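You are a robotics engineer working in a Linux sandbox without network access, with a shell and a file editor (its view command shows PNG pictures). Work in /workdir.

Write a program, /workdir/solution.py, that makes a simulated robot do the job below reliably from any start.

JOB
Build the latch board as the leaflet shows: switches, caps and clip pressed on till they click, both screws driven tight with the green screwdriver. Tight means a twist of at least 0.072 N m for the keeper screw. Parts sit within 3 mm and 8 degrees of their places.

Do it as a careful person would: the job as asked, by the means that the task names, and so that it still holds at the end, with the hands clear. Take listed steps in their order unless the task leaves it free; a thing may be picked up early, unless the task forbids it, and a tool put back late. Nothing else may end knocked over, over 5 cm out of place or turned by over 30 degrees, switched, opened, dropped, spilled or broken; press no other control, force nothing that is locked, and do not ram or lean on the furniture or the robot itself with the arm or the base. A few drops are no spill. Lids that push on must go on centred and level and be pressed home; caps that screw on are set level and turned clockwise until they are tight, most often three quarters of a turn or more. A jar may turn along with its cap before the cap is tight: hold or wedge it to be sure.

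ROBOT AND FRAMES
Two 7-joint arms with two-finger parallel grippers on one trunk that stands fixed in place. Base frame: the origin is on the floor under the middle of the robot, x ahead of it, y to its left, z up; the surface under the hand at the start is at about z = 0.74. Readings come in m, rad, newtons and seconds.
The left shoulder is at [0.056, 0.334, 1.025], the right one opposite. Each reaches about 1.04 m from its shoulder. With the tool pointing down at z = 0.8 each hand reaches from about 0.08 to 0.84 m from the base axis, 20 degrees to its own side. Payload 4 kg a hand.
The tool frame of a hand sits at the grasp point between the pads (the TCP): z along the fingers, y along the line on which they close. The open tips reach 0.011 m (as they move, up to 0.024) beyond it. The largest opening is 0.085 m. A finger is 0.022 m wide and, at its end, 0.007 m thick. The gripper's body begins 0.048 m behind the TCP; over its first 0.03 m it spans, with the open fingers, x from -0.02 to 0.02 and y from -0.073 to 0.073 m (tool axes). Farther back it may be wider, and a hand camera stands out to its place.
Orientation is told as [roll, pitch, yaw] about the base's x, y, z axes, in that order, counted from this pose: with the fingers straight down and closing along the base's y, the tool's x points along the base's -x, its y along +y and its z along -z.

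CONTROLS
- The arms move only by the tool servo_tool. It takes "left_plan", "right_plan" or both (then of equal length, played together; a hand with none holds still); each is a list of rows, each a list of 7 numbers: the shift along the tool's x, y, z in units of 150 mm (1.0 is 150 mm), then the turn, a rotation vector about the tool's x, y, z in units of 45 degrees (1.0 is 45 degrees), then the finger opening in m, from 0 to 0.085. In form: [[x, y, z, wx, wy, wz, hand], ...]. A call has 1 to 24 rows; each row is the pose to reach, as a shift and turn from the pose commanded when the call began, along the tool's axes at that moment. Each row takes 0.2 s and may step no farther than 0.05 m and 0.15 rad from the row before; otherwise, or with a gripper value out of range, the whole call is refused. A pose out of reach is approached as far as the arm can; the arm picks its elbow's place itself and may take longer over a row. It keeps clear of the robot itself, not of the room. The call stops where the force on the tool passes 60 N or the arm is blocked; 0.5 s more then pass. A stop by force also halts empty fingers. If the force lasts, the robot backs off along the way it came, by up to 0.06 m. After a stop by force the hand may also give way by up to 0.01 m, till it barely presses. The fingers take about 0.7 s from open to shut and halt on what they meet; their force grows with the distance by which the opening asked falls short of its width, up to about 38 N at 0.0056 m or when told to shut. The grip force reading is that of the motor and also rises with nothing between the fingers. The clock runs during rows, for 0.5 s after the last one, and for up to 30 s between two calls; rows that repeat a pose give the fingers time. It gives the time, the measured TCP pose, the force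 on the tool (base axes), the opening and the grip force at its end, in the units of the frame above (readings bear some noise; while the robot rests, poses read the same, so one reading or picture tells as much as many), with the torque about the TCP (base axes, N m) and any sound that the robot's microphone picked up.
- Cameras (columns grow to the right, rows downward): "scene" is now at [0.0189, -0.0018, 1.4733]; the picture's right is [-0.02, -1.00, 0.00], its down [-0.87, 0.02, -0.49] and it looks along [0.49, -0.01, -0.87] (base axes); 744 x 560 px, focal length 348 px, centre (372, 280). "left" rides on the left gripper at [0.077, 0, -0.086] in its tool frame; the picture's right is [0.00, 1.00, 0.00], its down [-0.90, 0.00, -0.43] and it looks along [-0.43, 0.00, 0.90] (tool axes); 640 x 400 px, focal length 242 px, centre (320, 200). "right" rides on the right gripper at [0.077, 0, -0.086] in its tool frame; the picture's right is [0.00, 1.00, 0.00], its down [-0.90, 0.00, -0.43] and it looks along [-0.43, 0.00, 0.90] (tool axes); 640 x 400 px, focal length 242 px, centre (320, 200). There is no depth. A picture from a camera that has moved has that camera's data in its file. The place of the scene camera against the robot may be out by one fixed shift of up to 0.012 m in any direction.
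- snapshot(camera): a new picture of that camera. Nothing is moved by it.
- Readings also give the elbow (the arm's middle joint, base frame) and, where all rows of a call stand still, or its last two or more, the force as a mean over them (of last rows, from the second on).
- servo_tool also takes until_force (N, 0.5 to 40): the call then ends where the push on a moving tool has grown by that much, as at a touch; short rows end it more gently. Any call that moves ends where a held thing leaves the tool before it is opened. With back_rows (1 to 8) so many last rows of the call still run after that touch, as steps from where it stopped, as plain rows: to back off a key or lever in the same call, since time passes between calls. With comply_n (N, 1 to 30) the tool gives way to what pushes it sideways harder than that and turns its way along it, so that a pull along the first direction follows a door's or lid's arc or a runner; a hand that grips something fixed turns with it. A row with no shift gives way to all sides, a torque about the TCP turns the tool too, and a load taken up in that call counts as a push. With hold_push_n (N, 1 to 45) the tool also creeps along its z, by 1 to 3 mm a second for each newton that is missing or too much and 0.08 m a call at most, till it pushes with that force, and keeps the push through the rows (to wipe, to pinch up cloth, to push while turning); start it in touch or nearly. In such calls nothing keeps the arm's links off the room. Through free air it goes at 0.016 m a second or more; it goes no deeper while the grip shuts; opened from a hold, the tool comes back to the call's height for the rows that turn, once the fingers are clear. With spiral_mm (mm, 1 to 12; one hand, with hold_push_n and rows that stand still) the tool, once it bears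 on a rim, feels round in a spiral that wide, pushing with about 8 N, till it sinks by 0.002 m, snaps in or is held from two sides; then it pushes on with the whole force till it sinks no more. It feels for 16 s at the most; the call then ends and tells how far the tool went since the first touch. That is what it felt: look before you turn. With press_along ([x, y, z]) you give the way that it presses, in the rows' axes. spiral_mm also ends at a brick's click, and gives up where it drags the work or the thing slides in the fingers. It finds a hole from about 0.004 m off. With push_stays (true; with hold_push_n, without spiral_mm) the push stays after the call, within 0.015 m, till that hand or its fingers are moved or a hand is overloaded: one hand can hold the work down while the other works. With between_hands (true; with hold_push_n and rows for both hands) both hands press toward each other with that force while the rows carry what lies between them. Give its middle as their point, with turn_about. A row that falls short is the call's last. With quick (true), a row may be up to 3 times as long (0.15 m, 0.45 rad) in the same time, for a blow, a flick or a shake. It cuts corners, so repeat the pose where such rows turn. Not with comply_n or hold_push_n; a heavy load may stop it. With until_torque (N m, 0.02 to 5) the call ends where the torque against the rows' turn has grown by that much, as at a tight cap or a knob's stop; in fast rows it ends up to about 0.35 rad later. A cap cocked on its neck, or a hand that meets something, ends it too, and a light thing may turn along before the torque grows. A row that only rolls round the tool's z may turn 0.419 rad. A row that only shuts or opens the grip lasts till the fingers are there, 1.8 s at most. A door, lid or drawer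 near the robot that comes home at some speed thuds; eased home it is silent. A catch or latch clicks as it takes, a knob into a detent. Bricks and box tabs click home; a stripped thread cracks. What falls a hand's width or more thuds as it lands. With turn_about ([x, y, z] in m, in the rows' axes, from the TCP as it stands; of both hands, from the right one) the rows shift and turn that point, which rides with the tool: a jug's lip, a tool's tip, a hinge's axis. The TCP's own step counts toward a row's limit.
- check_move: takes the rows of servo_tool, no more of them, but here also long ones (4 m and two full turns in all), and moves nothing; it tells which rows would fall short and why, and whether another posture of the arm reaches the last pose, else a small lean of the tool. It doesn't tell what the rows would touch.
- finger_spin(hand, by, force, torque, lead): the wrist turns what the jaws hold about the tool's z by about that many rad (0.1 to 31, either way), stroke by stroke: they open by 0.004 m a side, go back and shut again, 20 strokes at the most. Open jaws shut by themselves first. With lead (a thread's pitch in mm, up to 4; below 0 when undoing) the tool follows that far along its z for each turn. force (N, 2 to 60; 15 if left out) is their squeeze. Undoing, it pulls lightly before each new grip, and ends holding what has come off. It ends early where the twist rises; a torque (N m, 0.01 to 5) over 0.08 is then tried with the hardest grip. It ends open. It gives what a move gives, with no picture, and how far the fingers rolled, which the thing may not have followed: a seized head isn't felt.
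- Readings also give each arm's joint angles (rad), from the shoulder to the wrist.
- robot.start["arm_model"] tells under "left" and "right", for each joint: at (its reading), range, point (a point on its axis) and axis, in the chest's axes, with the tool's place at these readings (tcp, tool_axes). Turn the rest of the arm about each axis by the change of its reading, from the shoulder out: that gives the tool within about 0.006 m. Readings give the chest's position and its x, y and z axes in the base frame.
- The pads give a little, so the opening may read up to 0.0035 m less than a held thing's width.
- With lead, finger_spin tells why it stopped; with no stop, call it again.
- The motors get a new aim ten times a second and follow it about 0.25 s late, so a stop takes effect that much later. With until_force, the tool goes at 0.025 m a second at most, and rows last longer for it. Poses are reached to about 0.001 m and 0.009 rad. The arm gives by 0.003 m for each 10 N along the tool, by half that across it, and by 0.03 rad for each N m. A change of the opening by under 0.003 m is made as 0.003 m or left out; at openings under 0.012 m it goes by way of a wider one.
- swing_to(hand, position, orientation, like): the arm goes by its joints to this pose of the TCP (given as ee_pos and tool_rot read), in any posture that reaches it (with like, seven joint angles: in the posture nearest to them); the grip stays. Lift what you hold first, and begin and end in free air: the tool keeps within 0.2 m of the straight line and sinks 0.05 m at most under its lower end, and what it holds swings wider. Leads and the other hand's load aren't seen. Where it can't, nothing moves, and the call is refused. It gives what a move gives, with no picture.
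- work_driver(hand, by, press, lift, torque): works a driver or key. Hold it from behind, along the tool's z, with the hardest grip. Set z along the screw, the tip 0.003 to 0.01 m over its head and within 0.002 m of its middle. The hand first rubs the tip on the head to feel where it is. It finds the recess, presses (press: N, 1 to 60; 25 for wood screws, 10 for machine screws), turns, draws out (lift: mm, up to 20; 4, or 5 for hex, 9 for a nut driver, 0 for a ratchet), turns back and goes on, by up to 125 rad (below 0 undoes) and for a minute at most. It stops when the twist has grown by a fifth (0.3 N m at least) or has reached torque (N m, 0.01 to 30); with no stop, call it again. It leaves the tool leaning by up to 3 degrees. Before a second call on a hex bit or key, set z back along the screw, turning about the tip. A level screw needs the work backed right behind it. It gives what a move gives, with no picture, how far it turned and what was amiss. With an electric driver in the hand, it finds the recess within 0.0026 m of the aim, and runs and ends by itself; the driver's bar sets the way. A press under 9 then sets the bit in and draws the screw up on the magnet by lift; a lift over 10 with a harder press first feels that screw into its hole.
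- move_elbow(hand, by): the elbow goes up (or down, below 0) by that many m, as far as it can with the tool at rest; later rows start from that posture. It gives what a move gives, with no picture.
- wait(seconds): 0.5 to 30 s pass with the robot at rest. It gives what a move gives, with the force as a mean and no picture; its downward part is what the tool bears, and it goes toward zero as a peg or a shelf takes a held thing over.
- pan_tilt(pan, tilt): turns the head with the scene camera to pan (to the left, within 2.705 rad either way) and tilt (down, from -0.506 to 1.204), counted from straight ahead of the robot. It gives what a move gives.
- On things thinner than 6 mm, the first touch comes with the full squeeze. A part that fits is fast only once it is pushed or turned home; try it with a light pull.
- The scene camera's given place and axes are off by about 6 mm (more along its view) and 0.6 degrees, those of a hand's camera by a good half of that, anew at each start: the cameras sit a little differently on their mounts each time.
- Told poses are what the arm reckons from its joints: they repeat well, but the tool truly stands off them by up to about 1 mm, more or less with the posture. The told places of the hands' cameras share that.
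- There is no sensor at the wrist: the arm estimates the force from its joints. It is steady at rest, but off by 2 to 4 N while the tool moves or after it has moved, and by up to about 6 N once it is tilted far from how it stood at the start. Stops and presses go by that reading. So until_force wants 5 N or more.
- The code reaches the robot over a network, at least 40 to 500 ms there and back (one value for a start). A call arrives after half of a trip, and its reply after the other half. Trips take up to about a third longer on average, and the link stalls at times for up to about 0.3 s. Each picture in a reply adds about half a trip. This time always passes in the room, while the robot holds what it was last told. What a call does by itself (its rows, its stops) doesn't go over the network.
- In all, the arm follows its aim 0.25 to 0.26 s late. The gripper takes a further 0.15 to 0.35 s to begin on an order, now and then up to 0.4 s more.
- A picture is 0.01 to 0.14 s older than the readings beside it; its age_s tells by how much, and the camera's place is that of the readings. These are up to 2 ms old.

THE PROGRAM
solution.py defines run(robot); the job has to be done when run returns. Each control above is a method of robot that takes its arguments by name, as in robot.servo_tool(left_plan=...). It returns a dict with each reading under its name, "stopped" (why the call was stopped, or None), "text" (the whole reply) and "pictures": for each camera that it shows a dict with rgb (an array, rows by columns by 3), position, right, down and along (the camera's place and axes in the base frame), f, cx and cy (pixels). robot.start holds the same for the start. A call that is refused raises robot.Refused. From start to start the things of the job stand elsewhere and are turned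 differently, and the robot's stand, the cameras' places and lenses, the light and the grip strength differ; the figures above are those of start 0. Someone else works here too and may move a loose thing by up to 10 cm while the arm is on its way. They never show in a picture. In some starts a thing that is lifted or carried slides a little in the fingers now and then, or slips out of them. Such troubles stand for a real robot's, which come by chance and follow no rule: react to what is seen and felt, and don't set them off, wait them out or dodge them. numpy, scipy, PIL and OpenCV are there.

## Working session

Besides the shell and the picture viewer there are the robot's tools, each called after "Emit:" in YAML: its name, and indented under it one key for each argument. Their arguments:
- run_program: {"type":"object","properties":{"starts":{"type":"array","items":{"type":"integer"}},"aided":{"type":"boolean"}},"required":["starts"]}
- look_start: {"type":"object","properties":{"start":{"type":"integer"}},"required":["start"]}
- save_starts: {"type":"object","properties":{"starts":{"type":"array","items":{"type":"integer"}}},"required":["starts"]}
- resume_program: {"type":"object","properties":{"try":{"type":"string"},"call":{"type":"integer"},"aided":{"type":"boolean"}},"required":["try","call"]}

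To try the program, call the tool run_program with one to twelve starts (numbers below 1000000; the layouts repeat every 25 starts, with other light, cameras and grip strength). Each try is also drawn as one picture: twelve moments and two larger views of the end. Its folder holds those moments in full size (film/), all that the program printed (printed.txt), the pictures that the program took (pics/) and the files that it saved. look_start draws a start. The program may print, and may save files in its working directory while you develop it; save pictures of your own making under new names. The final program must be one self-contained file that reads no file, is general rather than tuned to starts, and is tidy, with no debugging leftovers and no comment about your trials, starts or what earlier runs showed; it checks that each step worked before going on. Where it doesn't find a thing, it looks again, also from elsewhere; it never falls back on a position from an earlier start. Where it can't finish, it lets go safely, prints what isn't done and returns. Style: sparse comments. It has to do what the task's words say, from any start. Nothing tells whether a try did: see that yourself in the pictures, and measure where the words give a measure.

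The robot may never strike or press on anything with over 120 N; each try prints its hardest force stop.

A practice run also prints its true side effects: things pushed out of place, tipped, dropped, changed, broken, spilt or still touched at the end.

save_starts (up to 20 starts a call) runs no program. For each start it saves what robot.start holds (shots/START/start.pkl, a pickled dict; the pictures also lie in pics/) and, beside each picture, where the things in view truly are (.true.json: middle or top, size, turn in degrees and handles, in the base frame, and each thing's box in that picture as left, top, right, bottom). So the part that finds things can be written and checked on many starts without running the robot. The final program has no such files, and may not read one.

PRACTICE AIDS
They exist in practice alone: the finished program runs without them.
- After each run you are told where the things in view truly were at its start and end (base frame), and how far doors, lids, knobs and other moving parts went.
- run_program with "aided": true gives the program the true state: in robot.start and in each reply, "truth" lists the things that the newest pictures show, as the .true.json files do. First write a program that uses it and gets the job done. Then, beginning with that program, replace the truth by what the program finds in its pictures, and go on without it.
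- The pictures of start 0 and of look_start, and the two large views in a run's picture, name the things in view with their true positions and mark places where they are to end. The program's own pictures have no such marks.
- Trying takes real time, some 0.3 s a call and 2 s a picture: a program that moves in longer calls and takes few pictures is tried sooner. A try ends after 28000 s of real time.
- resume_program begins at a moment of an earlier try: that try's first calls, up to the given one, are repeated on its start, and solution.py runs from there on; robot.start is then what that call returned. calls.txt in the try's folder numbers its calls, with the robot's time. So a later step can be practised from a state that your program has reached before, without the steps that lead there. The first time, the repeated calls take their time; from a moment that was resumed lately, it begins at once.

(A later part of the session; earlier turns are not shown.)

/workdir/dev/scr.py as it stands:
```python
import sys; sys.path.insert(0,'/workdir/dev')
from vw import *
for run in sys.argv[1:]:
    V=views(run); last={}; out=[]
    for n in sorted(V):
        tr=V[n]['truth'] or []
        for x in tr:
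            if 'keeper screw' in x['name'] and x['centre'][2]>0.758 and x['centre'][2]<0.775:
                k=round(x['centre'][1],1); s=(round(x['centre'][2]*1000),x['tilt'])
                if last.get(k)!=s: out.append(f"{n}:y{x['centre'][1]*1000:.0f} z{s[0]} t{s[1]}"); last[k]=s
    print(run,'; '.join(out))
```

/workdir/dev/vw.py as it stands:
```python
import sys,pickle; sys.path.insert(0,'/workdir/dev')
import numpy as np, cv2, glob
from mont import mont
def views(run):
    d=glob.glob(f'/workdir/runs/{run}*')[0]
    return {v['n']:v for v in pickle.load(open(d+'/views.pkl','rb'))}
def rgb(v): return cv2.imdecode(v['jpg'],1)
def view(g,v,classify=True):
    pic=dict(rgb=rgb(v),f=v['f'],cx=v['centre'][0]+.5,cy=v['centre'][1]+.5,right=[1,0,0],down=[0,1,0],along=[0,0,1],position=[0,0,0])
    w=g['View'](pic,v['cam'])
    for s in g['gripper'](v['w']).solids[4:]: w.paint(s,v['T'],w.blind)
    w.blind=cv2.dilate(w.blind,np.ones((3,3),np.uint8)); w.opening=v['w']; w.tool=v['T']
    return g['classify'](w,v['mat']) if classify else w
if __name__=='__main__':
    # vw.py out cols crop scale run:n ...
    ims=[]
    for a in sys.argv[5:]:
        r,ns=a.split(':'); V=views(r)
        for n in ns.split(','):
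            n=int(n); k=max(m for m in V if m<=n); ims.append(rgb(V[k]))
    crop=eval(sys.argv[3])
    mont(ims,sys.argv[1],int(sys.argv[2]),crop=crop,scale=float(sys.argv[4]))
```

Emit:
run_program:
  starts: [50,52,53,55,56,58,59,60,61]
  aided: true

```text
start 50: the program ran to its end; ended at 1221 s after 636 calls; force stops 0; side effects: none; picture: runs/029_start50/film.png
truly, at the start (base frame, m): cam lever middle [0.417, 0.224, 0.744], turned -12.0 degrees; cam lever middle [0.852, 0.365, 0.744], turned 9.0 degrees; latch slide middle [0.542, 0.4, 0.744], turned -166.0 degrees; return spring middle [0.716, -0.169, 0.745], turned 4.0 degrees; keeper bar middle [0.787, -0.095, 0.744], turned 89.0 degrees; black microswitch middle [0.759, 0.267, 0.745], turned -128.0 degrees; red microswitch middle [0.682, 0.264, 0.745], turned 154.0 degrees; grey microswitch middle [0.617, 0.299, 0.745], turned -178.0 degrees; push cap middle [0.745, -0.017, 0.745], turned 166.0 degrees; push cap middle [0.608, 0.245, 0.745], turned 118.0 degrees; push cap middle [0.541, 0.039, 0.745], turned 137.0 degrees; push cap middle [0.508, 0.3, 0.745], turned 147.0 degrees; wire clip middle [0.753, -0.236, 0.747], turned 153.0 degrees; keeper screw middle [0.472, 0.086, 0.743], turned 158.0 degrees; keeper screw middle [0.528, 0.093, 0.743], turned 16.0 degrees; green screwdriver middle [0.428, -0.023, 0.755], turned 93.0 degrees
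truly, at the end (base frame, m): cam lever middle [0.647, 0.118, 0.754], turned -90.0 degrees; cam lever middle [0.648, 0.058, 0.754], turned -91.0 degrees; latch slide middle [0.604, 0.069, 0.754], turned -90.0 degrees; return spring middle [0.613, -0.014, 0.755], turned 90.0 degrees; keeper bar middle [0.673, 0.069, 0.765], turned 90.0 degrees; push cap middle [0.614, 0.115, 0.765], turned -64.0 degrees; push cap middle [0.629, 0.04, 0.757], turned -179.0 degrees; wire clip middle [0.644, -0.002, 0.759], turned 90.0 degrees; two keycap middle [0.545, 0.484, 0.746], turned -87.0 degrees; start keycap middle [0.545, 0.542, 0.746], turned -94.0 degrees; zero keycap middle [0.603, 0.484, 0.746], turned -89.0 degrees; nine keycap middle [0.603, 0.542, 0.746], turned -96.0 degrees; four keycap middle [0.603, 0.6, 0.746], turned -80.0 degrees; six keycap middle [0.661, 0.484, 0.746], turned -91.0 degrees; one keycap middle [0.661, 0.542, 0.746], turned -98.0 degrees; stop keycap middle [0.661, 0.6, 0.746], turned -82.0 degrees
the cap went onto its seat, but does not show clearly there

start 52: the program ran to its end; ended at 1146 s after 607 calls; force stops 0; side effects: none; picture: runs/029_start52/film.png
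truly, at the start (base frame, m): cam lever middle [0.563, 0.436, 0.744], turned -179.0 degrees; cam lever middle [0.742, 0.352, 0.744], turned -29.0 degrees; latch slide middle [0.487, 0.221, 0.744], turned -124.0 degrees; return spring middle [0.672, -0.157, 0.745], turned -38.0 degrees; keeper bar middle [0.751, -0.156, 0.744], turned 77.0 degrees; black microswitch middle [0.729, 0.206, 0.745], turned 176.0 degrees; red microswitch middle [0.764, 0.154, 0.745], turned 73.0 degrees; grey microswitch middle [0.66, 0.24, 0.745], turned -147.0 degrees; push cap middle [0.544, 0.019, 0.745], turned -77.0 degrees; push cap middle [0.758, 0.099, 0.745], turned -4.0 degrees; push cap middle [0.654, 0.308, 0.745], turned -74.0 degrees; push cap middle [0.741, 0.03, 0.745], turned 64.0 degrees; wire clip middle [0.538, -0.103, 0.747], turned 63.0 degrees; keeper screw middle [0.616, -0.296, 0.744], turned 28.0 degrees; green screwdriver middle [0.453, -0.054, 0.755], turned 96.0 degrees; screw rest middle [0.605, -0.145, 0.749], turned -90.0 degrees
truly, at the end (base frame, m): cam lever middle [0.648, 0.058, 0.754], turned -91.0 degrees; cam lever middle [0.648, 0.118, 0.754], turned -91.0 degrees; latch slide middle [0.605, 0.069, 0.754], turned -90.0 degrees; return spring middle [0.614, -0.014, 0.755], turned -90.0 degrees; keeper bar middle [0.674, 0.069, 0.765], turned 90.0 degrees; black microswitch middle [0.672, 0.124, 0.755], turned -90.0 degrees; grey microswitch middle [0.672, 0.008, 0.755], turned -90.0 degrees; push cap middle [0.614, 0.115, 0.765], turned 131.0 degrees; push cap middle [0.613, 0.035, 0.765], turned 119.0 degrees; push cap middle [0.643, 0.046, 0.765], turned 23.0 degrees; wire clip middle [0.643, -0.002, 0.759], turned 90.0 degrees; two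 keycap middle [0.545, 0.484, 0.746], turned -87.0 degrees; start keycap middle [0.545, 0.542, 0.746], turned -94.0 degrees; seven keycap middle [0.545, 0.6, 0.746], turned -101.0 degrees; zero keycap middle [0.603, 0.484, 0.746], turned -89.0 degrees; nine keycap middle [0.603, 0.542, 0.746], turned -96.0 degrees

start 53: the program ran to its end; ended at 1769 s after 879 calls; force stops 0; side effects: none; picture: runs/029_start53/film.png
truly, at the start (base frame, m): cam lever middle [0.624, 0.275, 0.744], turned 178.0 degrees; cam lever middle [0.725, 0.313, 0.744], turned 80.0 degrees; latch slide middle [0.499, 0.361, 0.744], turned 53.0 degrees; return spring middle [0.555, -0.061, 0.745], turned -20.0 degrees; keeper bar middle [0.667, -0.249, 0.744], turned -93.0 degrees; black microswitch middle [0.759, 0.222, 0.745], turned -101.0 degrees; red microswitch middle [0.518, 0.148, 0.745], turned -2.0 degrees; grey microswitch middle [0.756, 0.15, 0.745], turned -75.0 degrees; push cap middle [0.477, 0.197, 0.745], turned 97.0 degrees; push cap middle [0.543, 0.202, 0.745], turned 30.0 degrees; push cap middle [0.646, 0.232, 0.745], turned 143.0 degrees; push cap middle [0.717, 0.255, 0.745], turned 169.0 degrees; wire clip middle [0.72, -0.26, 0.747], turned -73.0 degrees; keeper screw middle [0.48, -0.023, 0.743], turned -150.0 degrees; green screwdriver middle [0.389, -0.006, 0.755], turned 102.0 degrees; screw rest middle [0.605, -0.145, 0.749], turned -90.0 degrees
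truly, at the end (base frame, m): cam lever middle [0.647, 0.119, 0.754], turned -91.0 degrees; cam lever middle [0.647, 0.059, 0.754], turned -90.0 degrees; latch slide middle [0.604, 0.07, 0.754], turned -90.0 degrees; return spring middle [0.613, -0.013, 0.755], turned 90.0 degrees; keeper bar middle [0.672, 0.07, 0.765], turned 90.0 degrees; black microswitch middle [0.672, 0.124, 0.755], turned -90.0 degrees; red microswitch middle [0.672, 0.066, 0.755], turned -90.0 degrees; push cap middle [0.613, 0.116, 0.765], turned 11.0 degrees; push cap middle [0.643, 0.047, 0.765], turned 128.0 degrees; push cap middle [0.613, 0.036, 0.765], turned 28.0 degrees; wire clip middle [0.643, -0.001, 0.759], turned 90.0 degrees; two keycap middle [0.545, 0.484, 0.746], turned -87.0 degrees; start keycap middle [0.545, 0.542, 0.746], turned -94.0 degrees; seven keycap middle [0.545, 0.6, 0.746], turned -101.0 degrees; zero keycap middle [0.603, 0.484, 0.746], turned -89.0 degrees; nine keycap middle [0.603, 0.542, 0.746], turned -96.0 degrees
trouble: the clip could not be taken
trouble: the screwdriver slipped out
trouble: the screwdriver does not show where the hand should hold it
trouble: the screw does not follow the screwdriver
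trouble: the screwdriver does not show where the hand should hold it
trouble: the screwdriver slipped out
trouble: the second hand did not close on the screwdriver
trouble: the second hand did not close on the screwdriver
trouble: the second hand did not close on the screwdriver
trouble: the second hand did not close on the screwdriver
trouble: the second hand did not close on the screwdriver
trouble: the second hand did not close on the screwdriver
not done: drive a screw tight, put the screwdriver back

start 55: the program ran to its end; ended at 1428 s after 639 calls; force stops 0; side effects: none; picture: runs/029_start55/film.png
truly, at the start (base frame, m): cam lever middle [0.394, 0.127, 0.744], turned -110.0 degrees; cam lever middle [0.846, 0.278, 0.744], turned 167.0 degrees; latch slide middle [0.381, 0.297, 0.744], turned -144.0 degrees; return spring middle [0.661, -0.295, 0.745], turned 18.0 degrees; keeper bar middle [0.767, -0.027, 0.744], turned 84.0 degrees; black microswitch middle [0.605, 0.269, 0.745], turned -91.0 degrees; red microswitch middle [0.49, 0.307, 0.745], turned 161.0 degrees; grey microswitch middle [0.535, 0.144, 0.745], turned -82.0 degrees; push cap middle [0.497, 0.253, 0.745], turned 87.0 degrees; push cap middle [0.561, 0.069, 0.745], turned -166.0 degrees; push cap middle [0.696, -0.156, 0.745], turned -33.0 degrees; push cap middle [0.547, -0.053, 0.745], turned 154.0 degrees; wire clip middle [0.513, 0.03, 0.747], turned -46.0 degrees; keeper screw middle [0.754, -0.165, 0.743], turned -101.0 degrees; keeper screw middle [0.722, -0.082, 0.743], turned 44.0 degrees; green screwdriver middle [0.463, -0.209, 0.755], turned 54.0 degrees
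truly, at the end (base frame, m): cam lever middle [0.647, 0.068, 0.754], turned -89.0 degrees; cam lever middle [0.648, 0.008, 0.754], turned -90.0 degrees; latch slide middle [0.604, 0.019, 0.754], turned -90.0 degrees; return spring middle [0.614, -0.065, 0.755], turned 90.0 degrees; keeper bar middle [0.673, 0.02, 0.765], turned 90.0 degrees; black microswitch middle [0.672, 0.074, 0.755], turned -90.0 degrees; red microswitch middle [0.672, 0.016, 0.755], turned -90.0 degrees; grey microswitch middle [0.672, -0.042, 0.755], turned -90.0 degrees; push cap middle [0.614, 0.065, 0.765], turned -24.0 degrees; push cap middle [0.644, 0.056, 0.765], turned -45.0 degrees; push cap middle [0.614, -0.015, 0.765], turned -51.0 degrees; push cap middle [0.644, -0.004, 0.765], turned 3.0 degrees; wire clip middle [0.644, -0.052, 0.759], turned -90.0 degrees; two keycap middle [0.545, 0.434, 0.746], turned -87.0 degrees; start keycap middle [0.545, 0.492, 0.746], turned -94.0 degrees; seven keycap middle [0.545, 0.55, 0.746], turned -101.0 degrees

start 56: the program ran to its end; ended at 1281 s after 587 calls; force stops 0; side effects: none; picture: runs/029_start56/film.png
truly, at the start (base frame, m): cam lever middle [0.52, -0.024, 0.744], turned 0.0 degrees; cam lever middle [0.619, 0.336, 0.744], turned 95.0 degrees; latch slide middle [0.617, 0.241, 0.744], turned 8.0 degrees; return spring middle [0.651, -0.271, 0.745], turned 15.0 degrees; keeper bar middle [0.739, -0.113, 0.744], turned -79.0 degrees; black microswitch middle [0.438, 0.026, 0.745], turned 71.0 degrees; red microswitch middle [0.497, 0.227, 0.745], turned 83.0 degrees; grey microswitch middle [0.55, 0.131, 0.745], turned 103.0 degrees; push cap middle [0.766, 0.208, 0.745], turned 73.0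 degrees; push cap middle [0.697, 0.169, 0.745], turned 155.0 degrees; push cap middle [0.537, -0.065, 0.745], turned -45.0 degrees; push cap middle [0.378, 0.074, 0.745], turned -112.0 degrees; wire clip middle [0.394, 0.01, 0.747], turned 29.0 degrees; keeper screw middle [0.378, -0.039, 0.743], turned -179.0 degrees; keeper screw middle [0.521, 0.069, 0.744], turned 144.0 degrees; green screwdriver middle [0.467, -0.233, 0.755], turned 113.0 degrees
truly, at the end (base frame, m): cam lever middle [0.648, 0.018, 0.754], turned -93.0 degrees; cam lever middle [0.647, -0.041, 0.754], turned -90.0 degrees; latch slide middle [0.604, -0.03, 0.754], turned -90.0 degrees; keeper bar middle [0.672, -0.031, 0.765], turned -90.0 degrees; black microswitch middle [0.672, 0.024, 0.755], turned -90.0 degrees; grey microswitch middle [0.671, -0.092, 0.755], turned -90.0 degrees; wire clip middle [0.643, -0.102, 0.759], turned 90.0 degrees; start keycap middle [0.545, 0.442, 0.746], turned -94.0 degrees; seven keycap middle [0.545, 0.5, 0.746], turned -101.0 degrees; two keycap middle [0.545, 0.384, 0.746], turned -87.0 degrees; green screwdriver middle [0.47, -0.234, 0.755], turned 112.0 degrees; nine keycap middle [0.603, 0.442, 0.746], turned -96.0 degrees; four keycap middle [0.603, 0.5, 0.746], turned -80.0 degrees; zero keycap middle [0.603, 0.384, 0.746], turned -88.0 degrees; one keycap middle [0.661, 0.442, 0.746], turned -98.0 degrees; stop keycap middle [0.661, 0.5, 0.746], turned -82.0 degrees
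trouble: the fingers met something beside the spring

start 58: the program ran to its end; ended at 1185 s after 596 calls; force stops 0; side effects: none; picture: runs/029_start58/film.png
truly, at the start (base frame, m): cam lever middle [0.683, 0.257, 0.744], turned -175.0 degrees; cam lever middle [0.82, 0.241, 0.744], turned 89.0 degrees; latch slide middle [0.42, -0.079, 0.744], turned -15.0 degrees; return spring middle [0.745, -0.167, 0.745], turned 142.0 degrees; keeper bar middle [0.754, 0.063, 0.744], turned 106.0 degrees; black microswitch middle [0.431, 0.042, 0.745], turned -1.0 degrees; red microswitch middle [0.631, 0.166, 0.745], turned -81.0 degrees; grey microswitch middle [0.699, 0.208, 0.745], turned -125.0 degrees; push cap middle [0.545, 0.212, 0.745], turned 29.0 degrees; push cap middle [0.77, -0.118, 0.745], turned 114.0 degrees; push cap middle [0.467, 0.172, 0.745], turned 35.0 degrees; push cap middle [0.672, -0.248, 0.745], turned -25.0 degrees; wire clip middle [0.728, -0.231, 0.747], turned 134.0 degrees; keeper screw middle [0.556, -0.142, 0.743], turned 19.0 degrees; keeper screw middle [0.754, -0.32, 0.743], turned -75.0 degrees; green screwdriver middle [0.497, -0.269, 0.755], turned 102.0 degrees
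truly, at the end (base frame, m): cam lever middle [0.647, 0.019, 0.754], turned -87.0 degrees; cam lever middle [0.647, -0.041, 0.754], turned -87.0 degrees; latch slide middle [0.604, -0.03, 0.754], turned -90.0 degrees; keeper bar middle [0.673, -0.03, 0.765], turned 90.0 degrees; red microswitch middle [0.672, -0.034, 0.755], turned -90.0 degrees; wire clip middle [0.643, -0.102, 0.759], turned -90.0 degrees; start keycap middle [0.545, 0.442, 0.746], turned -94.0 degrees; seven keycap middle [0.545, 0.5, 0.746], turned -101.0 degrees; two keycap middle [0.545, 0.384, 0.746], turned -87.0 degrees; green screwdriver middle [0.498, -0.27, 0.755], turned 101.0 degrees; nine keycap middle [0.603, 0.442, 0.746], turned -96.0 degrees; four keycap middle [0.603, 0.5, 0.746], turned -80.0 degrees; zero keycap middle [0.603, 0.384, 0.746], turned -89.0 degrees; one keycap middle [0.661, 0.442, 0.746], turned -98.0 degrees; stop keycap middle [0.661, 0.5, 0.746], turned -82.0 degrees; six keycap middle [0.661, 0.384, 0.746], turned -91.0 degrees

start 59: the program ran to its end; ended at 418 s after 204 calls; force stops 0; side effects: none; picture: runs/029_start59/film.png
truly, at the start (base frame, m): cam lever middle [0.531, 0.015, 0.744], turned -25.0 degrees; cam lever middle [0.733, 0.18, 0.744], turned 5.0 degrees; latch slide middle [0.536, 0.204, 0.744], turned 85.0 degrees; return spring middle [0.679, -0.3, 0.745], turned 12.0 degrees; keeper bar middle [0.739, -0.211, 0.744], turned -86.0 degrees; black microswitch middle [0.458, 0.01, 0.745], turned 127.0 degrees; red microswitch middle [0.538, 0.306, 0.745], turned -180.0 degrees; grey microswitch middle [0.766, 0.072, 0.745], turned -130.0 degrees; push cap middle [0.75, 0.133, 0.745], turned -5.0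 degrees; push cap middle [0.685, 0.167, 0.745], turned -107.0 degrees; push cap middle [0.489, -0.251, 0.745], turned -50.0 degrees; push cap middle [0.588, -0.349, 0.745], turned 139.0 degrees; wire clip middle [0.418, 0.173, 0.747], turned 24.0 degrees; keeper screw middle [0.532, -0.253, 0.743], turned 22.0 degrees; keeper screw middle [0.529, -0.028, 0.743], turned 154.0 degrees; green screwdriver middle [0.398, -0.148, 0.755], turned 80.0 degrees
truly, at the end (base frame, m): cam lever middle [0.531, 0.015, 0.744], turned -25.0 degrees; cam lever middle [0.733, 0.18, 0.744], turned 5.0 degrees; latch slide middle [0.536, 0.204, 0.744], turned 85.0 degrees; return spring middle [0.679, -0.3, 0.745], turned 12.0 degrees; keeper bar middle [0.739, -0.211, 0.744], turned -86.0 degrees; black microswitch middle [0.542, 0.06, 0.75], turned -144.0 degrees; red microswitch middle [0.538, 0.306, 0.745], turned -180.0 degrees; grey microswitch middle [0.766, 0.072, 0.745], turned -130.0 degrees; push cap middle [0.75, 0.133, 0.745], turned -5.0 degrees; push cap middle [0.685, 0.167, 0.745], turned -107.0 degrees; push cap middle [0.489, -0.251, 0.745], turned -50.0 degrees; push cap middle [0.588, -0.349, 0.745], turned 139.0 degrees; wire clip middle [0.418, 0.173, 0.747], turned 24.0 degrees; keeper screw middle [0.532, -0.253, 0.743], turned 22.0 degrees; keeper screw middle [0.529, -0.028, 0.743], turned 154.0 degrees; start keycap middle [0.545, 0.442, 0.746], turned -94.0 degrees
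trouble: the fingers did not close on the black switch as they should
trouble: the black switch slipped out
trouble: the black switch lies where no grasp reaches it
trouble: the black switch lies where no grasp reaches it
trouble: the black switch lies where no grasp reaches it
trouble: no black switch was found
trouble: the black switch lies where no grasp reaches it
trouble: the black switch lies where no grasp reaches it
not done: seat the black switch, seat the red switch, seat the grey switch, seat the cam lever, seat the cam lever, seat the latch slide, seat the cap, seat the cap, seat the cap, seat the cap, seat the clip, seat the spring, seat the keeper bar, seat the screw, seat the screw, find the screwdriver, drive a screw tight, drive a screw tight, put the screwdriver back

start 60: the program ran to its end; ended at 1316 s after 688 calls; force stops 0; side effects: none; picture: runs/029_start60/film.png
truly, at the start (base frame, m): cam lever middle [0.426, 0.29, 0.744], turned 150.0 degrees; cam lever middle [0.557, 0.301, 0.744], turned 48.0 degrees; latch slide middle [0.682, 0.177, 0.744], turned 140.0 degrees; return spring middle [0.694, -0.169, 0.745], turned -4.0 degrees; keeper bar middle [0.742, -0.115, 0.744], turned 84.0 degrees; black microswitch middle [0.794, 0.27, 0.745], turned 108.0 degrees; red microswitch middle [0.586, 0.228, 0.745], turned -113.0 degrees; grey microswitch middle [0.821, 0.199, 0.745], turned -123.0 degrees; push cap middle [0.515, 0.216, 0.745], turned 161.0 degrees; push cap middle [0.527, 0.07, 0.745], turned -163.0 degrees; push cap middle [0.596, 0.165, 0.745], turned 87.0 degrees; wire clip middle [0.531, -0.243, 0.747], turned 91.0 degrees; keeper screw middle [0.786, -0.108, 0.743], turned -37.0 degrees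; keeper screw middle [0.417, -0.047, 0.743], turned 104.0 degrees; two keycap middle [0.545, 0.384, 0.746], turned -87.0 degrees; zero keycap middle [0.603, 0.384, 0.746], turned -89.0 degrees
truly, at the end (base frame, m): cam lever middle [0.646, -0.039, 0.759], turned -90.0 degrees; cam lever middle [0.648, 0.021, 0.761], turned -92.0 degrees; latch slide middle [0.604, -0.027, 0.762], turned -91.0 degrees; keeper bar middle [0.686, -0.032, 0.759], turned 88.0 degrees; black microswitch middle [0.673, 0.026, 0.761], turned -91.0 degrees; red microswitch middle [0.672, -0.032, 0.759], turned -91.0 degrees; grey microswitch middle [0.67, -0.09, 0.758], turned -91.0 degrees; wire clip middle [0.641, -0.099, 0.763], turned -91.0 degrees; start keycap middle [0.545, 0.442, 0.746], turned -94.0 degrees; green screwdriver middle [0.473, -0.266, 0.755], turned 97.0 degrees; seven keycap middle [0.545, 0.5, 0.746], turned -101.0 degrees; two keycap middle [0.545, 0.384, 0.746], turned -87.0 degrees; nine keycap middle [0.603, 0.442, 0.746], turned -96.0 degrees; four keycap middle [0.603, 0.5, 0.746], turned -80.0 degrees; zero keycap middle [0.603, 0.384, 0.746], turned -89.0 degrees; one keycap middle [0.661, 0.442, 0.746], turned -98.0 degrees
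the keeper bar went onto its seat, but does not show clearly there

start 61: the program ran to its end; ended at 734 s after 404 calls; force stops 0; side effects: none; picture: runs/029_start61/film.png
truly, at the start (base frame, m): cam lever middle [0.473, -0.029, 0.744], turned -83.0 degrees; cam lever middle [0.564, 0.035, 0.744], turned 151.0 degrees; latch slide middle [0.416, 0.037, 0.744], turned 92.0 degrees; return spring middle [0.542, -0.196, 0.745], turned 163.0 degrees; keeper bar middle [0.735, -0.356, 0.744], turned 87.0 degrees; black microswitch middle [0.75, -0.165, 0.745], turned 13.0 degrees; red microswitch middle [0.803, 0.184, 0.745], turned -100.0 degrees; grey microswitch middle [0.77, -0.101, 0.745], turned 18.0 degrees; push cap middle [0.513, -0.071, 0.745], turned -58.0 degrees; push cap middle [0.68, 0.078, 0.745], turned -36.0 degrees; push cap middle [0.529, 0.095, 0.745], turned -97.0 degrees; push cap middle [0.664, -0.36, 0.745], turned -160.0 degrees; wire clip middle [0.549, -0.024, 0.747], turned -90.0 degrees; keeper screw middle [0.521, -0.006, 0.743], turned 17.0 degrees; keeper screw middle [0.579, -0.459, 0.744], turned 164.0 degrees; two keycap middle [0.545, 0.284, 0.746], turned -87.0 degrees
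truly, at the end (base frame, m): cam lever middle [0.648, -0.141, 0.754], turned -91.0 degrees; cam lever middle [0.647, -0.081, 0.754], turned -89.0 degrees; latch slide middle [0.604, -0.13, 0.754], turned -90.0 degrees; keeper bar middle [0.665, -0.129, 0.765], turned 85.0 degrees; black microswitch middle [0.672, -0.076, 0.755], turned -90.0 degrees; push cap middle [0.644, -0.094, 0.765], turned -90.0 degrees; push cap middle [0.614, -0.085, 0.765], turned -91.0 degrees; keeper screw middle [0.674, -0.036, 0.768], turned 82.0 degrees; keeper screw middle [0.675, -0.26, 0.748], turned -62.0 degrees; green screwdriver middle [0.376, -0.236, 0.755], turned 87.0 degrees; seven keycap middle [0.545, 0.4, 0.746], turned -101.0 degrees; start keycap middle [0.545, 0.342, 0.746], turned -94.0 degrees; two keycap middle [0.545, 0.284, 0.746], turned -87.0 degrees; four keycap middle [0.603, 0.4, 0.746], turned -80.0 degrees; nine keycap middle [0.603, 0.342, 0.746], turned -96.0 degrees; screw rest middle [0.605, -0.345, 0.749], turned -90.0 degrees
trouble: the screw slipped out
trouble: the screw lies where no grasp reaches it
trouble: the screw lies where no grasp reaches it
trouble: the screw lies where no grasp reaches it
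trouble: the screw lies where no grasp reaches it
trouble: the screw lies where no grasp reaches it
trouble: the screw lies where no grasp reaches it
trouble: the screw lies where no grasp reaches it
not done: seat the screw, find the screwdriver, drive a screw tight, drive a screw tight, put the screwdriver back
```

```bash
cd /workdir; grep -c leant runs/029*/log.txt; python dev/scr.py 029_start50 029_start52 029_start55 029_start56 029_start58 029_start60 | sed -E 's/ t0//g' | cut -c1-330; n=$(grep -n "install  <cap" runs/029_start50/log.txt | cut -d: -f1 | tr '\n' ' '); echo $n; grep -n "verify pic.* NONE" runs/029_start50/log.txt
```

```text
runs/029_start50/log.txt:0
runs/029_start52/log.txt:0
runs/029_start53/log.txt:0
runs/029_start55/log.txt:0
runs/029_start56/log.txt:0
runs/029_start58/log.txt:0
runs/029_start59/log.txt:0
runs/029_start60/log.txt:0
runs/029_start61/log.txt:0
029_start50 363:y165 z768; 381:y-23 z768; 434:y165 z767; 452:y165 z766; 470:y165 z765; 479:y165 z764; 497:y164 z763; 547:y-23 z767; 556:y-23 z766; 575:y-24 z765; 594:y-24 z764; 603:y-24 z763
029_start52 321:y164 z768; 353:y-24 z768; 407:y163 z767; 425:y163 z766; 443:y163 z765; 452:y164 z764; 470:y163 z763; 511:y-25 z767; 529:y-25 z766; 547:y-25 z765; 556:y-24 z764; 574:y-24 z763
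029_start55 356:y115 z768; 374:y-73 z768; 424:y115 z767; 442:y115 z766; 460:y115 z765; 470:y114 z764; 488:y115 z763; 526:y-74 z767; 553:y-74 z766; 580:y-74 z765; 598:y-74 z764; 615:y-74 z763
029_start56 306:y65 z768; 324:y-123 z768; 373:y65 z767; 391:y65 z766; 409:y65 z765; 427:y65 z764; 445:y65 z763; 479:y-124 z767; 497:y-124 z766; 506:y-124 z765; 524:y-124 z764; 542:y-123 z763
029_start58 315:y64 z768; 332:y-124 z768; 381:y65 z767; 408:y65 z766; 426:y65 z765; 444:y65 z764; 461:y65 z763; 488:y-123 z767; 506:y-124 z766; 524:y-124 z765; 542:y-124 z764; 551:y-124 z763
029_start60 403:y65 z768; 425:y-124 z768; 476:y64 z767; 494:y64 z766; 512:y64 z765; 521:y65 z764; 539:y65 z763; 546:y64 z768 t1; 546:y-124 z768 t1; 587:y-123 z767 t1; 596:y-123 z766 t1; 614:y-123 z765 t1; 632:y-123 z764 t1; 640:y66 z768; 640:y-122 z768; 643:y66 z769 t3; 643:y-122 z764 t3
139 156 173 190
206: 238    411   = verify pic238 NONE
214: 246    423   = verify pic246 NONE
218: 248    427   = verify pic248 NONE
222: 250    432   = verify pic250 NONE
```

```bash
cd /workdir; ls; wc -l src/*.py; ls runs | tail -30
```

```text
dev
log.txt
pics
runs
shots
solution.py
src
start0
   60 src/00_head.py
  144 src/10_shapes.py
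  125 src/20_fit.py
  127 src/30_models.py
  221 src/40_arm.py
   62 src/50_kinds.py
  234 src/55_seeing.py
  158 src/60_bench.py
  169 src/65_plan.py
  293 src/70_hands.py
  175 src/80_job.py
  225 src/90_driver.py
 1993 total
018_start35
018_start36
019_start0
019_start3
020_start0
020_start2
020_start3
020_start5
021_start0
021_start4
021_start6
021_start7
022_start6
023_start6
024_start1
024_start4
024_start7
025_start1
026_start7
027_start7
028_start7
029_start50
029_start52
029_start53
029_start55
029_start56
029_start58
029_start59
029_start60
029_start61
```

```bash
cd /workdir; cat src/00_head.py src/10_shapes.py src/20_fit.py
```

```text
"""Builds the latch board: finds the parts, seats them in the leaflet's order and drives the two screws."""
import contextlib
import functools
import itertools

import cv2
import numpy as np
from scipy import ndimage
from scipy.spatial.transform import Rotation

MM = 0.001
DEG = np.pi / 180
EX, EY, EZ = np.eye(3)


# ---------------------------------------------------------------- poses (4 x 4 matrices)

def pose(p=(0, 0, 0), R=None):
    T = np.eye(4)
    T[:3, 3] = p
    if R is not None:
        T[:3, :3] = R
    return T


def rot(vector):
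    return Rotation.from_rotvec(np.asarray(vector, float)).as_matrix()


def rotvec(R):
    return Rotation.from_matrix(R[:3, :3]).as_rotvec()


def turn(axis, angle):
    return pose(R=rot(np.asarray(axis, float) * angle))


def inv(T):
    return pose(-T[:3, :3].T @ T[:3, 3], T[:3, :3].T)


def apply(T, points):
    return np.asarray(points) @ T[:3, :3].T + T[:3, 3]


def shifted(T, d):
    return pose(T[:3, 3] + d, T[:3, :3])


def unit(v):
    v = np.asarray(v, float)
    return v / np.maximum(np.linalg.norm(v, axis=-1, keepdims=True), 1e-12)


def wrap(angle):
    return (angle + np.pi) % (2 * np.pi) - np.pi


def dist(a, b):
    return float(np.linalg.norm(np.asarray(a) - b))


# ---------------------------------------------------------------- shapes (given in mm)

class Solid:
    """A convex body made of stacked rings of corners."""

    def __init__(self, rings, edges=True):
        self.rings = np.asarray(rings, float) * MM
        self.drawn = edges
        self.corners = self.rings.reshape(-1, 3)
        a, b = self.rings[:-1], self.rings[1:]
        self.sides = unit(np.cross(np.roll(b, -1, 1) - a, b - np.roll(a, -1, 1)))
        self.axis = unit(np.cross(self.rings[0, 1] - self.rings[0, 0], self.rings[0, 2] - self.rings[0, 1]))
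        self.normals = np.vstack([self.sides.reshape(-1, 3), -self.axis, self.axis])
        self.offsets = (self.corners @ self.normals.T).max(0)

    def moved(self, T):
        return Solid(apply(T, self.rings) / MM, self.drawn)

    def depth(self, points):
        return (self.offsets - points @ self.normals.T).min(-1)

    def hides(self, eye, points):
        miss = np.linalg.norm(np.cross(unit(points - eye), self.corners.mean(0) - eye), axis=1).min()
        if miss > np.linalg.norm(np.ptp(self.corners, axis=0)) or self.depth(eye) > 0:
            return np.zeros(len(points), bool)
        rate = (points - eye) @ self.normals.T
        rate[np.abs(rate) < 1e-12] = 1e-12
        t = (self.offsets - self.normals @ eye) / rate
        return np.maximum(np.where(rate < 0, t, 0).max(1), 0) < np.minimum(np.where(rate > 0, t, 1).min(1), 1)

    def skin(self, gap):
        """Points all over its surface."""
        ends = np.broadcast_to(self.rings.mean(1, keepdims=True), self.rings.shape)
        rings, points = [ends[0], *self.rings, ends[-1]], []
        for a, b in zip(rings, rings[1:]):
            for ring in np.linspace(a, b, int(np.linalg.norm(b - a, axis=1).max() / gap) + 2):
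                points += [np.linspace(p, q, int(dist(p, q) / gap) + 1, False) for p, q in zip(ring, np.roll(ring, -1, 0))]
        return np.vstack(points)

    def edges(self):
        k, n = self.rings.shape[:2]
        for i, j in itertools.product(range(k), range(n)):
            yield (self.rings[i, j], self.rings[i, (j + 1) % n],
                   self.sides[i - 1, j] if i else -self.axis, self.sides[i, j] if i < k - 1 else self.axis)
            if i < k - 1:
                yield self.rings[i, j], self.rings[i + 1, j], self.sides[i, j - 1], self.sides[i, j]


def oval(x, y, r, n=24):
    a = 2 * np.pi * (np.arange(n) + 0.5) / n
    return np.c_[x + r * np.cos(a), y + r * np.sin(a)]


def rect(x0, x1, y0, y1, r=0):
    corners = [(x1 - r, y1 - r), (x0 + r, y1 - r), (x0 + r, y0 + r), (x1 - r, y0 + r)]
    if not r:
        return np.array(corners, float)
    return np.array([(x + r * np.cos(a), y + r * np.sin(a)) for k, (x, y) in enumerate(corners)
                     for a in (k + np.arange(4) / 3) * np.pi / 2])


def level(outline, z):
    return np.c_[outline, np.full(len(outline), z)]


def prism(outline, z0, z1, edges=True):
    return Solid([level(outline, z0), level(outline, z1)], edges)


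def box(x0, x1, y0, y1, z0, z1, edges=True):
    return prism(rect(x0, x1, y0, y1), z0, z1, edges)


def lathe(profile, x=0, y=0, n=24):
    return Solid([level(oval(x, y, r, n), z) for z, r in profile])


def spread(a, b, gap):
    n = max(1, int(round(dist(a, b) / gap)))
    return a + np.outer((np.arange(n) + 0.5) / n, b - a), np.tile(unit(b - a), (n, 1))


class Shape:
    """Solids, plus marks: (loop, facing) for the rims of holes and for printed lines."""

    def __init__(self, solids, marks=(), gap=1.0):
        self.solids = solids
        self.corners = np.vstack([s.corners for s in solids])
        self.ends = np.cumsum([len(s.corners) for s in solids[:-1]], dtype=int)
        rows = []
        for solid in (s for s in solids if s.drawn):
            for a, b, n1, n2 in solid.edges():
                if n1 @ n2 < 0.9999:
                    p, t = spread(a, b, gap * MM)
                    rows.append(np.hstack([p, t, np.tile([*n1, *n2, solids.index(solid)], (len(p), 1))]))
        rows = np.vstack(rows)
        p, n1, n2 = rows[:, :3], rows[:, 6:9], rows[:, 9:12]
        sharp = np.sum(n1 * n2, 1) < 0.75
        buried = 0
        for step in (n1 + n2, n1 - n2, n2 - n1):
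            probe = p + 0.15 * MM * unit(np.where(sharp[:, None], step, n1 + n2))
            buried = buried + np.any([(s.depth(probe) > 0) & (rows[:, 12] != k) for k, s in enumerate(solids)], 0)
        rows = np.c_[rows[:, :12], sharp][buried % 2 == 0]
        lines = [rows]
        for loop, facing in marks:
            for a, b in zip(loop * MM, np.roll(loop, -1, 0) * MM):
                p, t = spread(a, b, gap * MM)
                lines.append(np.hstack([p, t, np.tile([*facing, *facing, 1], (len(p), 1))]))
        rows = np.vstack(lines)
        self.points, self.along, self.n1, self.n2 = (rows[:, k:k + 3] for k in (0, 3, 6, 9))
        self.sharp = rows[:, 12] > 0

    def only(self, keep):
        for name in ("points", "along", "n1", "n2", "sharp"):
            setattr(self, name, getattr(self, name)[keep])
        return self

    def depth(self, points):
        return np.max([s.depth(points) for s in self.solids], 0)

    def hides(self, eye, points):
        points = points + 0.25 * MM * unit(eye - points)
        return np.any([s.hides(eye, points) for s in self.solids], 0)

    def outline(self, eye):
        """Indices of the edge points that show from this place."""
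        view = unit(eye - self.points)
        f1, f2 = np.sum(view * self.n1, 1), np.sum(view * self.n2, 1)
        index = np.flatnonzero(((f1 > 0) != (f2 > 0)) | (self.sharp & (np.minimum(f1, f2) > 0)))
        lifted = self.points[index] + 0.05 * MM * unit(self.n1[index] + self.n2[index])
        return index[~self.hides(eye, lifted)] if len(index) else index


class Lines:
    """Edges that always show."""

    def __init__(self, lines):
        self.points, self.along = (np.vstack(k) for k in zip(*(spread(a * MM, b * MM, 0.5 * MM) for a, b in lines)))
        self.corners = self.points

    def outline(self, eye):
        return np.arange(len(self.points))


# ---------------------------------------------------------------- pictures and model fitting

class View:
    """A picture with its camera's pose. `blind` masks the pixels that the robot covers."""

    def __init__(self, picture, T=None):
        axes = np.array([picture[k] for k in ("right", "down", "along")], float).T
        self.T = pose(picture["position"], Rotation.from_matrix(axes).as_matrix()) if T is None else T
        self.f, self.centre = picture["f"], np.array([picture["cx"], picture["cy"]]) - 0.5
        self.rgb = np.asarray(picture["rgb"], np.float32)[..., :3]
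        self.blind = np.zeros(self.rgb.shape[:2], np.uint8)
        smooth = cv2.GaussianBlur(self.rgb, (0, 0), 0.6)
        self.slopes = [cv2.Sobel(smooth, -1, *d, ksize=3, scale=1 / 8) for d in ((1, 0), (0, 1))]
        self.grain = max(float(np.median(np.linalg.norm(self.slopes[0], axis=2))), 0.3)

    @property
    def eye(self):
        return self.T[:3, 3]

    def seen_from(self, frame):
        self.T = inv(frame) @ self.T
        return self

    def pixels(self, points):
        local = apply(inv(self.T), points)
        return local[..., :2] / np.maximum(local[..., 2:], 0.005) * self.f + self.centre

    def ground(self, uv, z):
        uv = np.asarray(uv, float)
        rays = np.concatenate([(uv - self.centre) / self.f, np.ones_like(uv[..., :1])], -1) @ self.T[:3, :3].T
        return self.eye + rays * (z - self.eye[2]) / np.minimum(rays[..., 2:], -1e-3)

    def shows(self, uv):
        h, w = self.blind.shape
        u, v = np.rint(np.clip(uv[..., 0], 0, w - 1)).astype(int), np.rint(np.clip(uv[..., 1], 0, h - 1)).astype(int)
        return (u > 1) & (u < w - 2) & (v > 1) & (v < h - 2) & (self.blind[v, u] == 0)

    def paint(self, solid, T, canvas):
        uv = np.clip(self.pixels(apply(T, solid.corners)), -4000, 4000)
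        cv2.fillConvexPoly(canvas, cv2.convexHull(np.rint(uv * 16).astype(np.int32)), 1, cv2.LINE_8, 4)

    def cover(self, shape, T):
        """The shape's silhouette."""
        canvas = np.zeros(self.blind.shape, np.uint8)
        for solid in shape.solids:
            self.paint(solid, T, canvas)
        return canvas

    def edge_near(self, uv, normal, reach):
        """How far along each normal the nearest clear edge lies, and how clear it is (0 to 1)."""
        steps = np.arange(-reach - 0.5, reach + 0.75, 0.5)
        at = (uv[:, None] + steps[:, None] * normal[:, None]).astype(np.float32)
        gx, gy = (cv2.remap(s, at[..., 0], at[..., 1], cv2.INTER_LINEAR) for s in self.slopes)
        nx, ny = normal[:, 0, None, None], normal[:, 1, None, None]
        across, aslant = np.linalg.norm(gx * nx + gy * ny, axis=2), np.linalg.norm(gx * ny - gy * nx, axis=2)
        left, mid, right = across[:, :-2], across[:, 1:-1], across[:, 2:]
        clear = np.clip(mid - aslant[:, 1:-1] - 1.5 * self.grain, 0, None)
        clear = clear / (clear + 4 * self.grain) * ((mid >= left) & (mid > right))
        k = np.arange(len(uv)), np.argmax(clear * np.exp(-0.5 * (steps[1:-1] / reach) ** 2), 1)
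        fine = 0.25 * (right[k] - left[k]) / np.maximum(2 * mid[k] - left[k] - right[k], 1e-6)
        return steps[1:-1][k[1]] + np.clip(fine, -0.5, 0.5), clear[k]


def visible_edges(shape, T, view, others=()):
    index = shape.outline(apply(inv(T), view.eye))
    points = apply(T, shape.points[index])
    keep = view.shows(view.pixels(points))
    for other, where in others:
        if keep.any():
            keep[keep] = ~other.hides(apply(inv(where), view.eye), apply(inv(where), points[keep]))
    return index[keep]


def edge_terms(shape, T, view, index, reach):
    """Misfit (px) and weight of each edge point, and how a shift of the point changes the misfit."""
    points = apply(T, shape.points[index])
    uv = view.pixels(points)
    way = view.pixels(points + 0.1 * MM * shape.along[index] @ T[:3, :3].T) - uv
    normal = unit(way[:, ::-1] * [1, -1])
    offset, clear = view.edge_near(uv, normal, reach)
    depth = (points - view.eye) @ view.T[:3, 2]
    pull = np.c_[normal * view.f, -np.sum(normal * (uv - view.centre), 1)] / depth[:, None] @ view.T[:3, :3].T
    return points, offset, clear, pull, np.minimum(np.linalg.norm(way, axis=1) * 10, 2)


def fit(shape, T, views, slack, axes=np.eye(3), others=(), reaches=(6, 4, 3, 2, 1.5, 1.5), about=None):
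    """Moves a shape (or one shape for each view) till its edges lie on those in the views.

    slack: how far it may go along (m) and turn about (rad) the given axes. Returns the pose and the
    share of its edges that were found.
    """
    start, state, found = T, np.zeros(6), 0.0
    shapes = shape if isinstance(shape, list) else [shape] * len(views)
    about = apply(T, shapes[0].corners.mean(0)) if about is None else about
    for k, reach in enumerate(reaches):
        if k % 2 == 0:
            shown = [visible_edges(s, T, view, others) for s, view in zip(shapes, views)]
        terms = [edge_terms(s, T, view, index, reach) for s, view, index in zip(shapes, views, shown) if len(index)]
        if not terms:
            return start, 0.0
        points, offset, clear, pull, length = (np.concatenate(t) for t in zip(*terms))
        J = np.c_[pull @ axes, np.cross(points - about, pull) @ axes] * slack
        step = np.zeros(6)
        for _ in range(4):
            weight = clear * length / (1 + ((offset - J @ step) / (0.3 * reach)) ** 2) ** 2
            step = np.linalg.solve((J.T * weight) @ J + np.eye(6), (J.T * weight) @ offset - state)
        state += step
        shift, spin = axes @ (state * slack)[:3], axes @ (state * slack)[3:]
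        T = pose(about + shift, rot(spin)) @ pose(-about) @ start
        found = float(np.average(clear * np.exp(-0.5 * ((offset - J @ step) / 0.7) ** 2), weights=length))
    return T, found


def slack(shift, turn_deg):
    return np.r_[np.broadcast_to(shift, 3) * MM, np.broadcast_to(turn_deg, 3) * DEG]


def fit_from(steps, shape, T, views, slack, axes, sight, others=()):
    """A fit from this pose, unless one from a step (mm) aside is clearly better and lies off the line of sight."""
    first, *rest = [fit(shape, shifted(T, axes @ step * MM), views, slack, axes, others, (4, 3, 2, 2, 1.5))
                    for step in np.vstack([[0, 0, 0], steps])]
    return max([first] + [(P, found) for P, found in rest if found > first[1] + 0.05
                          and np.linalg.norm(np.cross((P - first[0])[:3, 3], sight)) > MM], key=lambda f: f[1])
```

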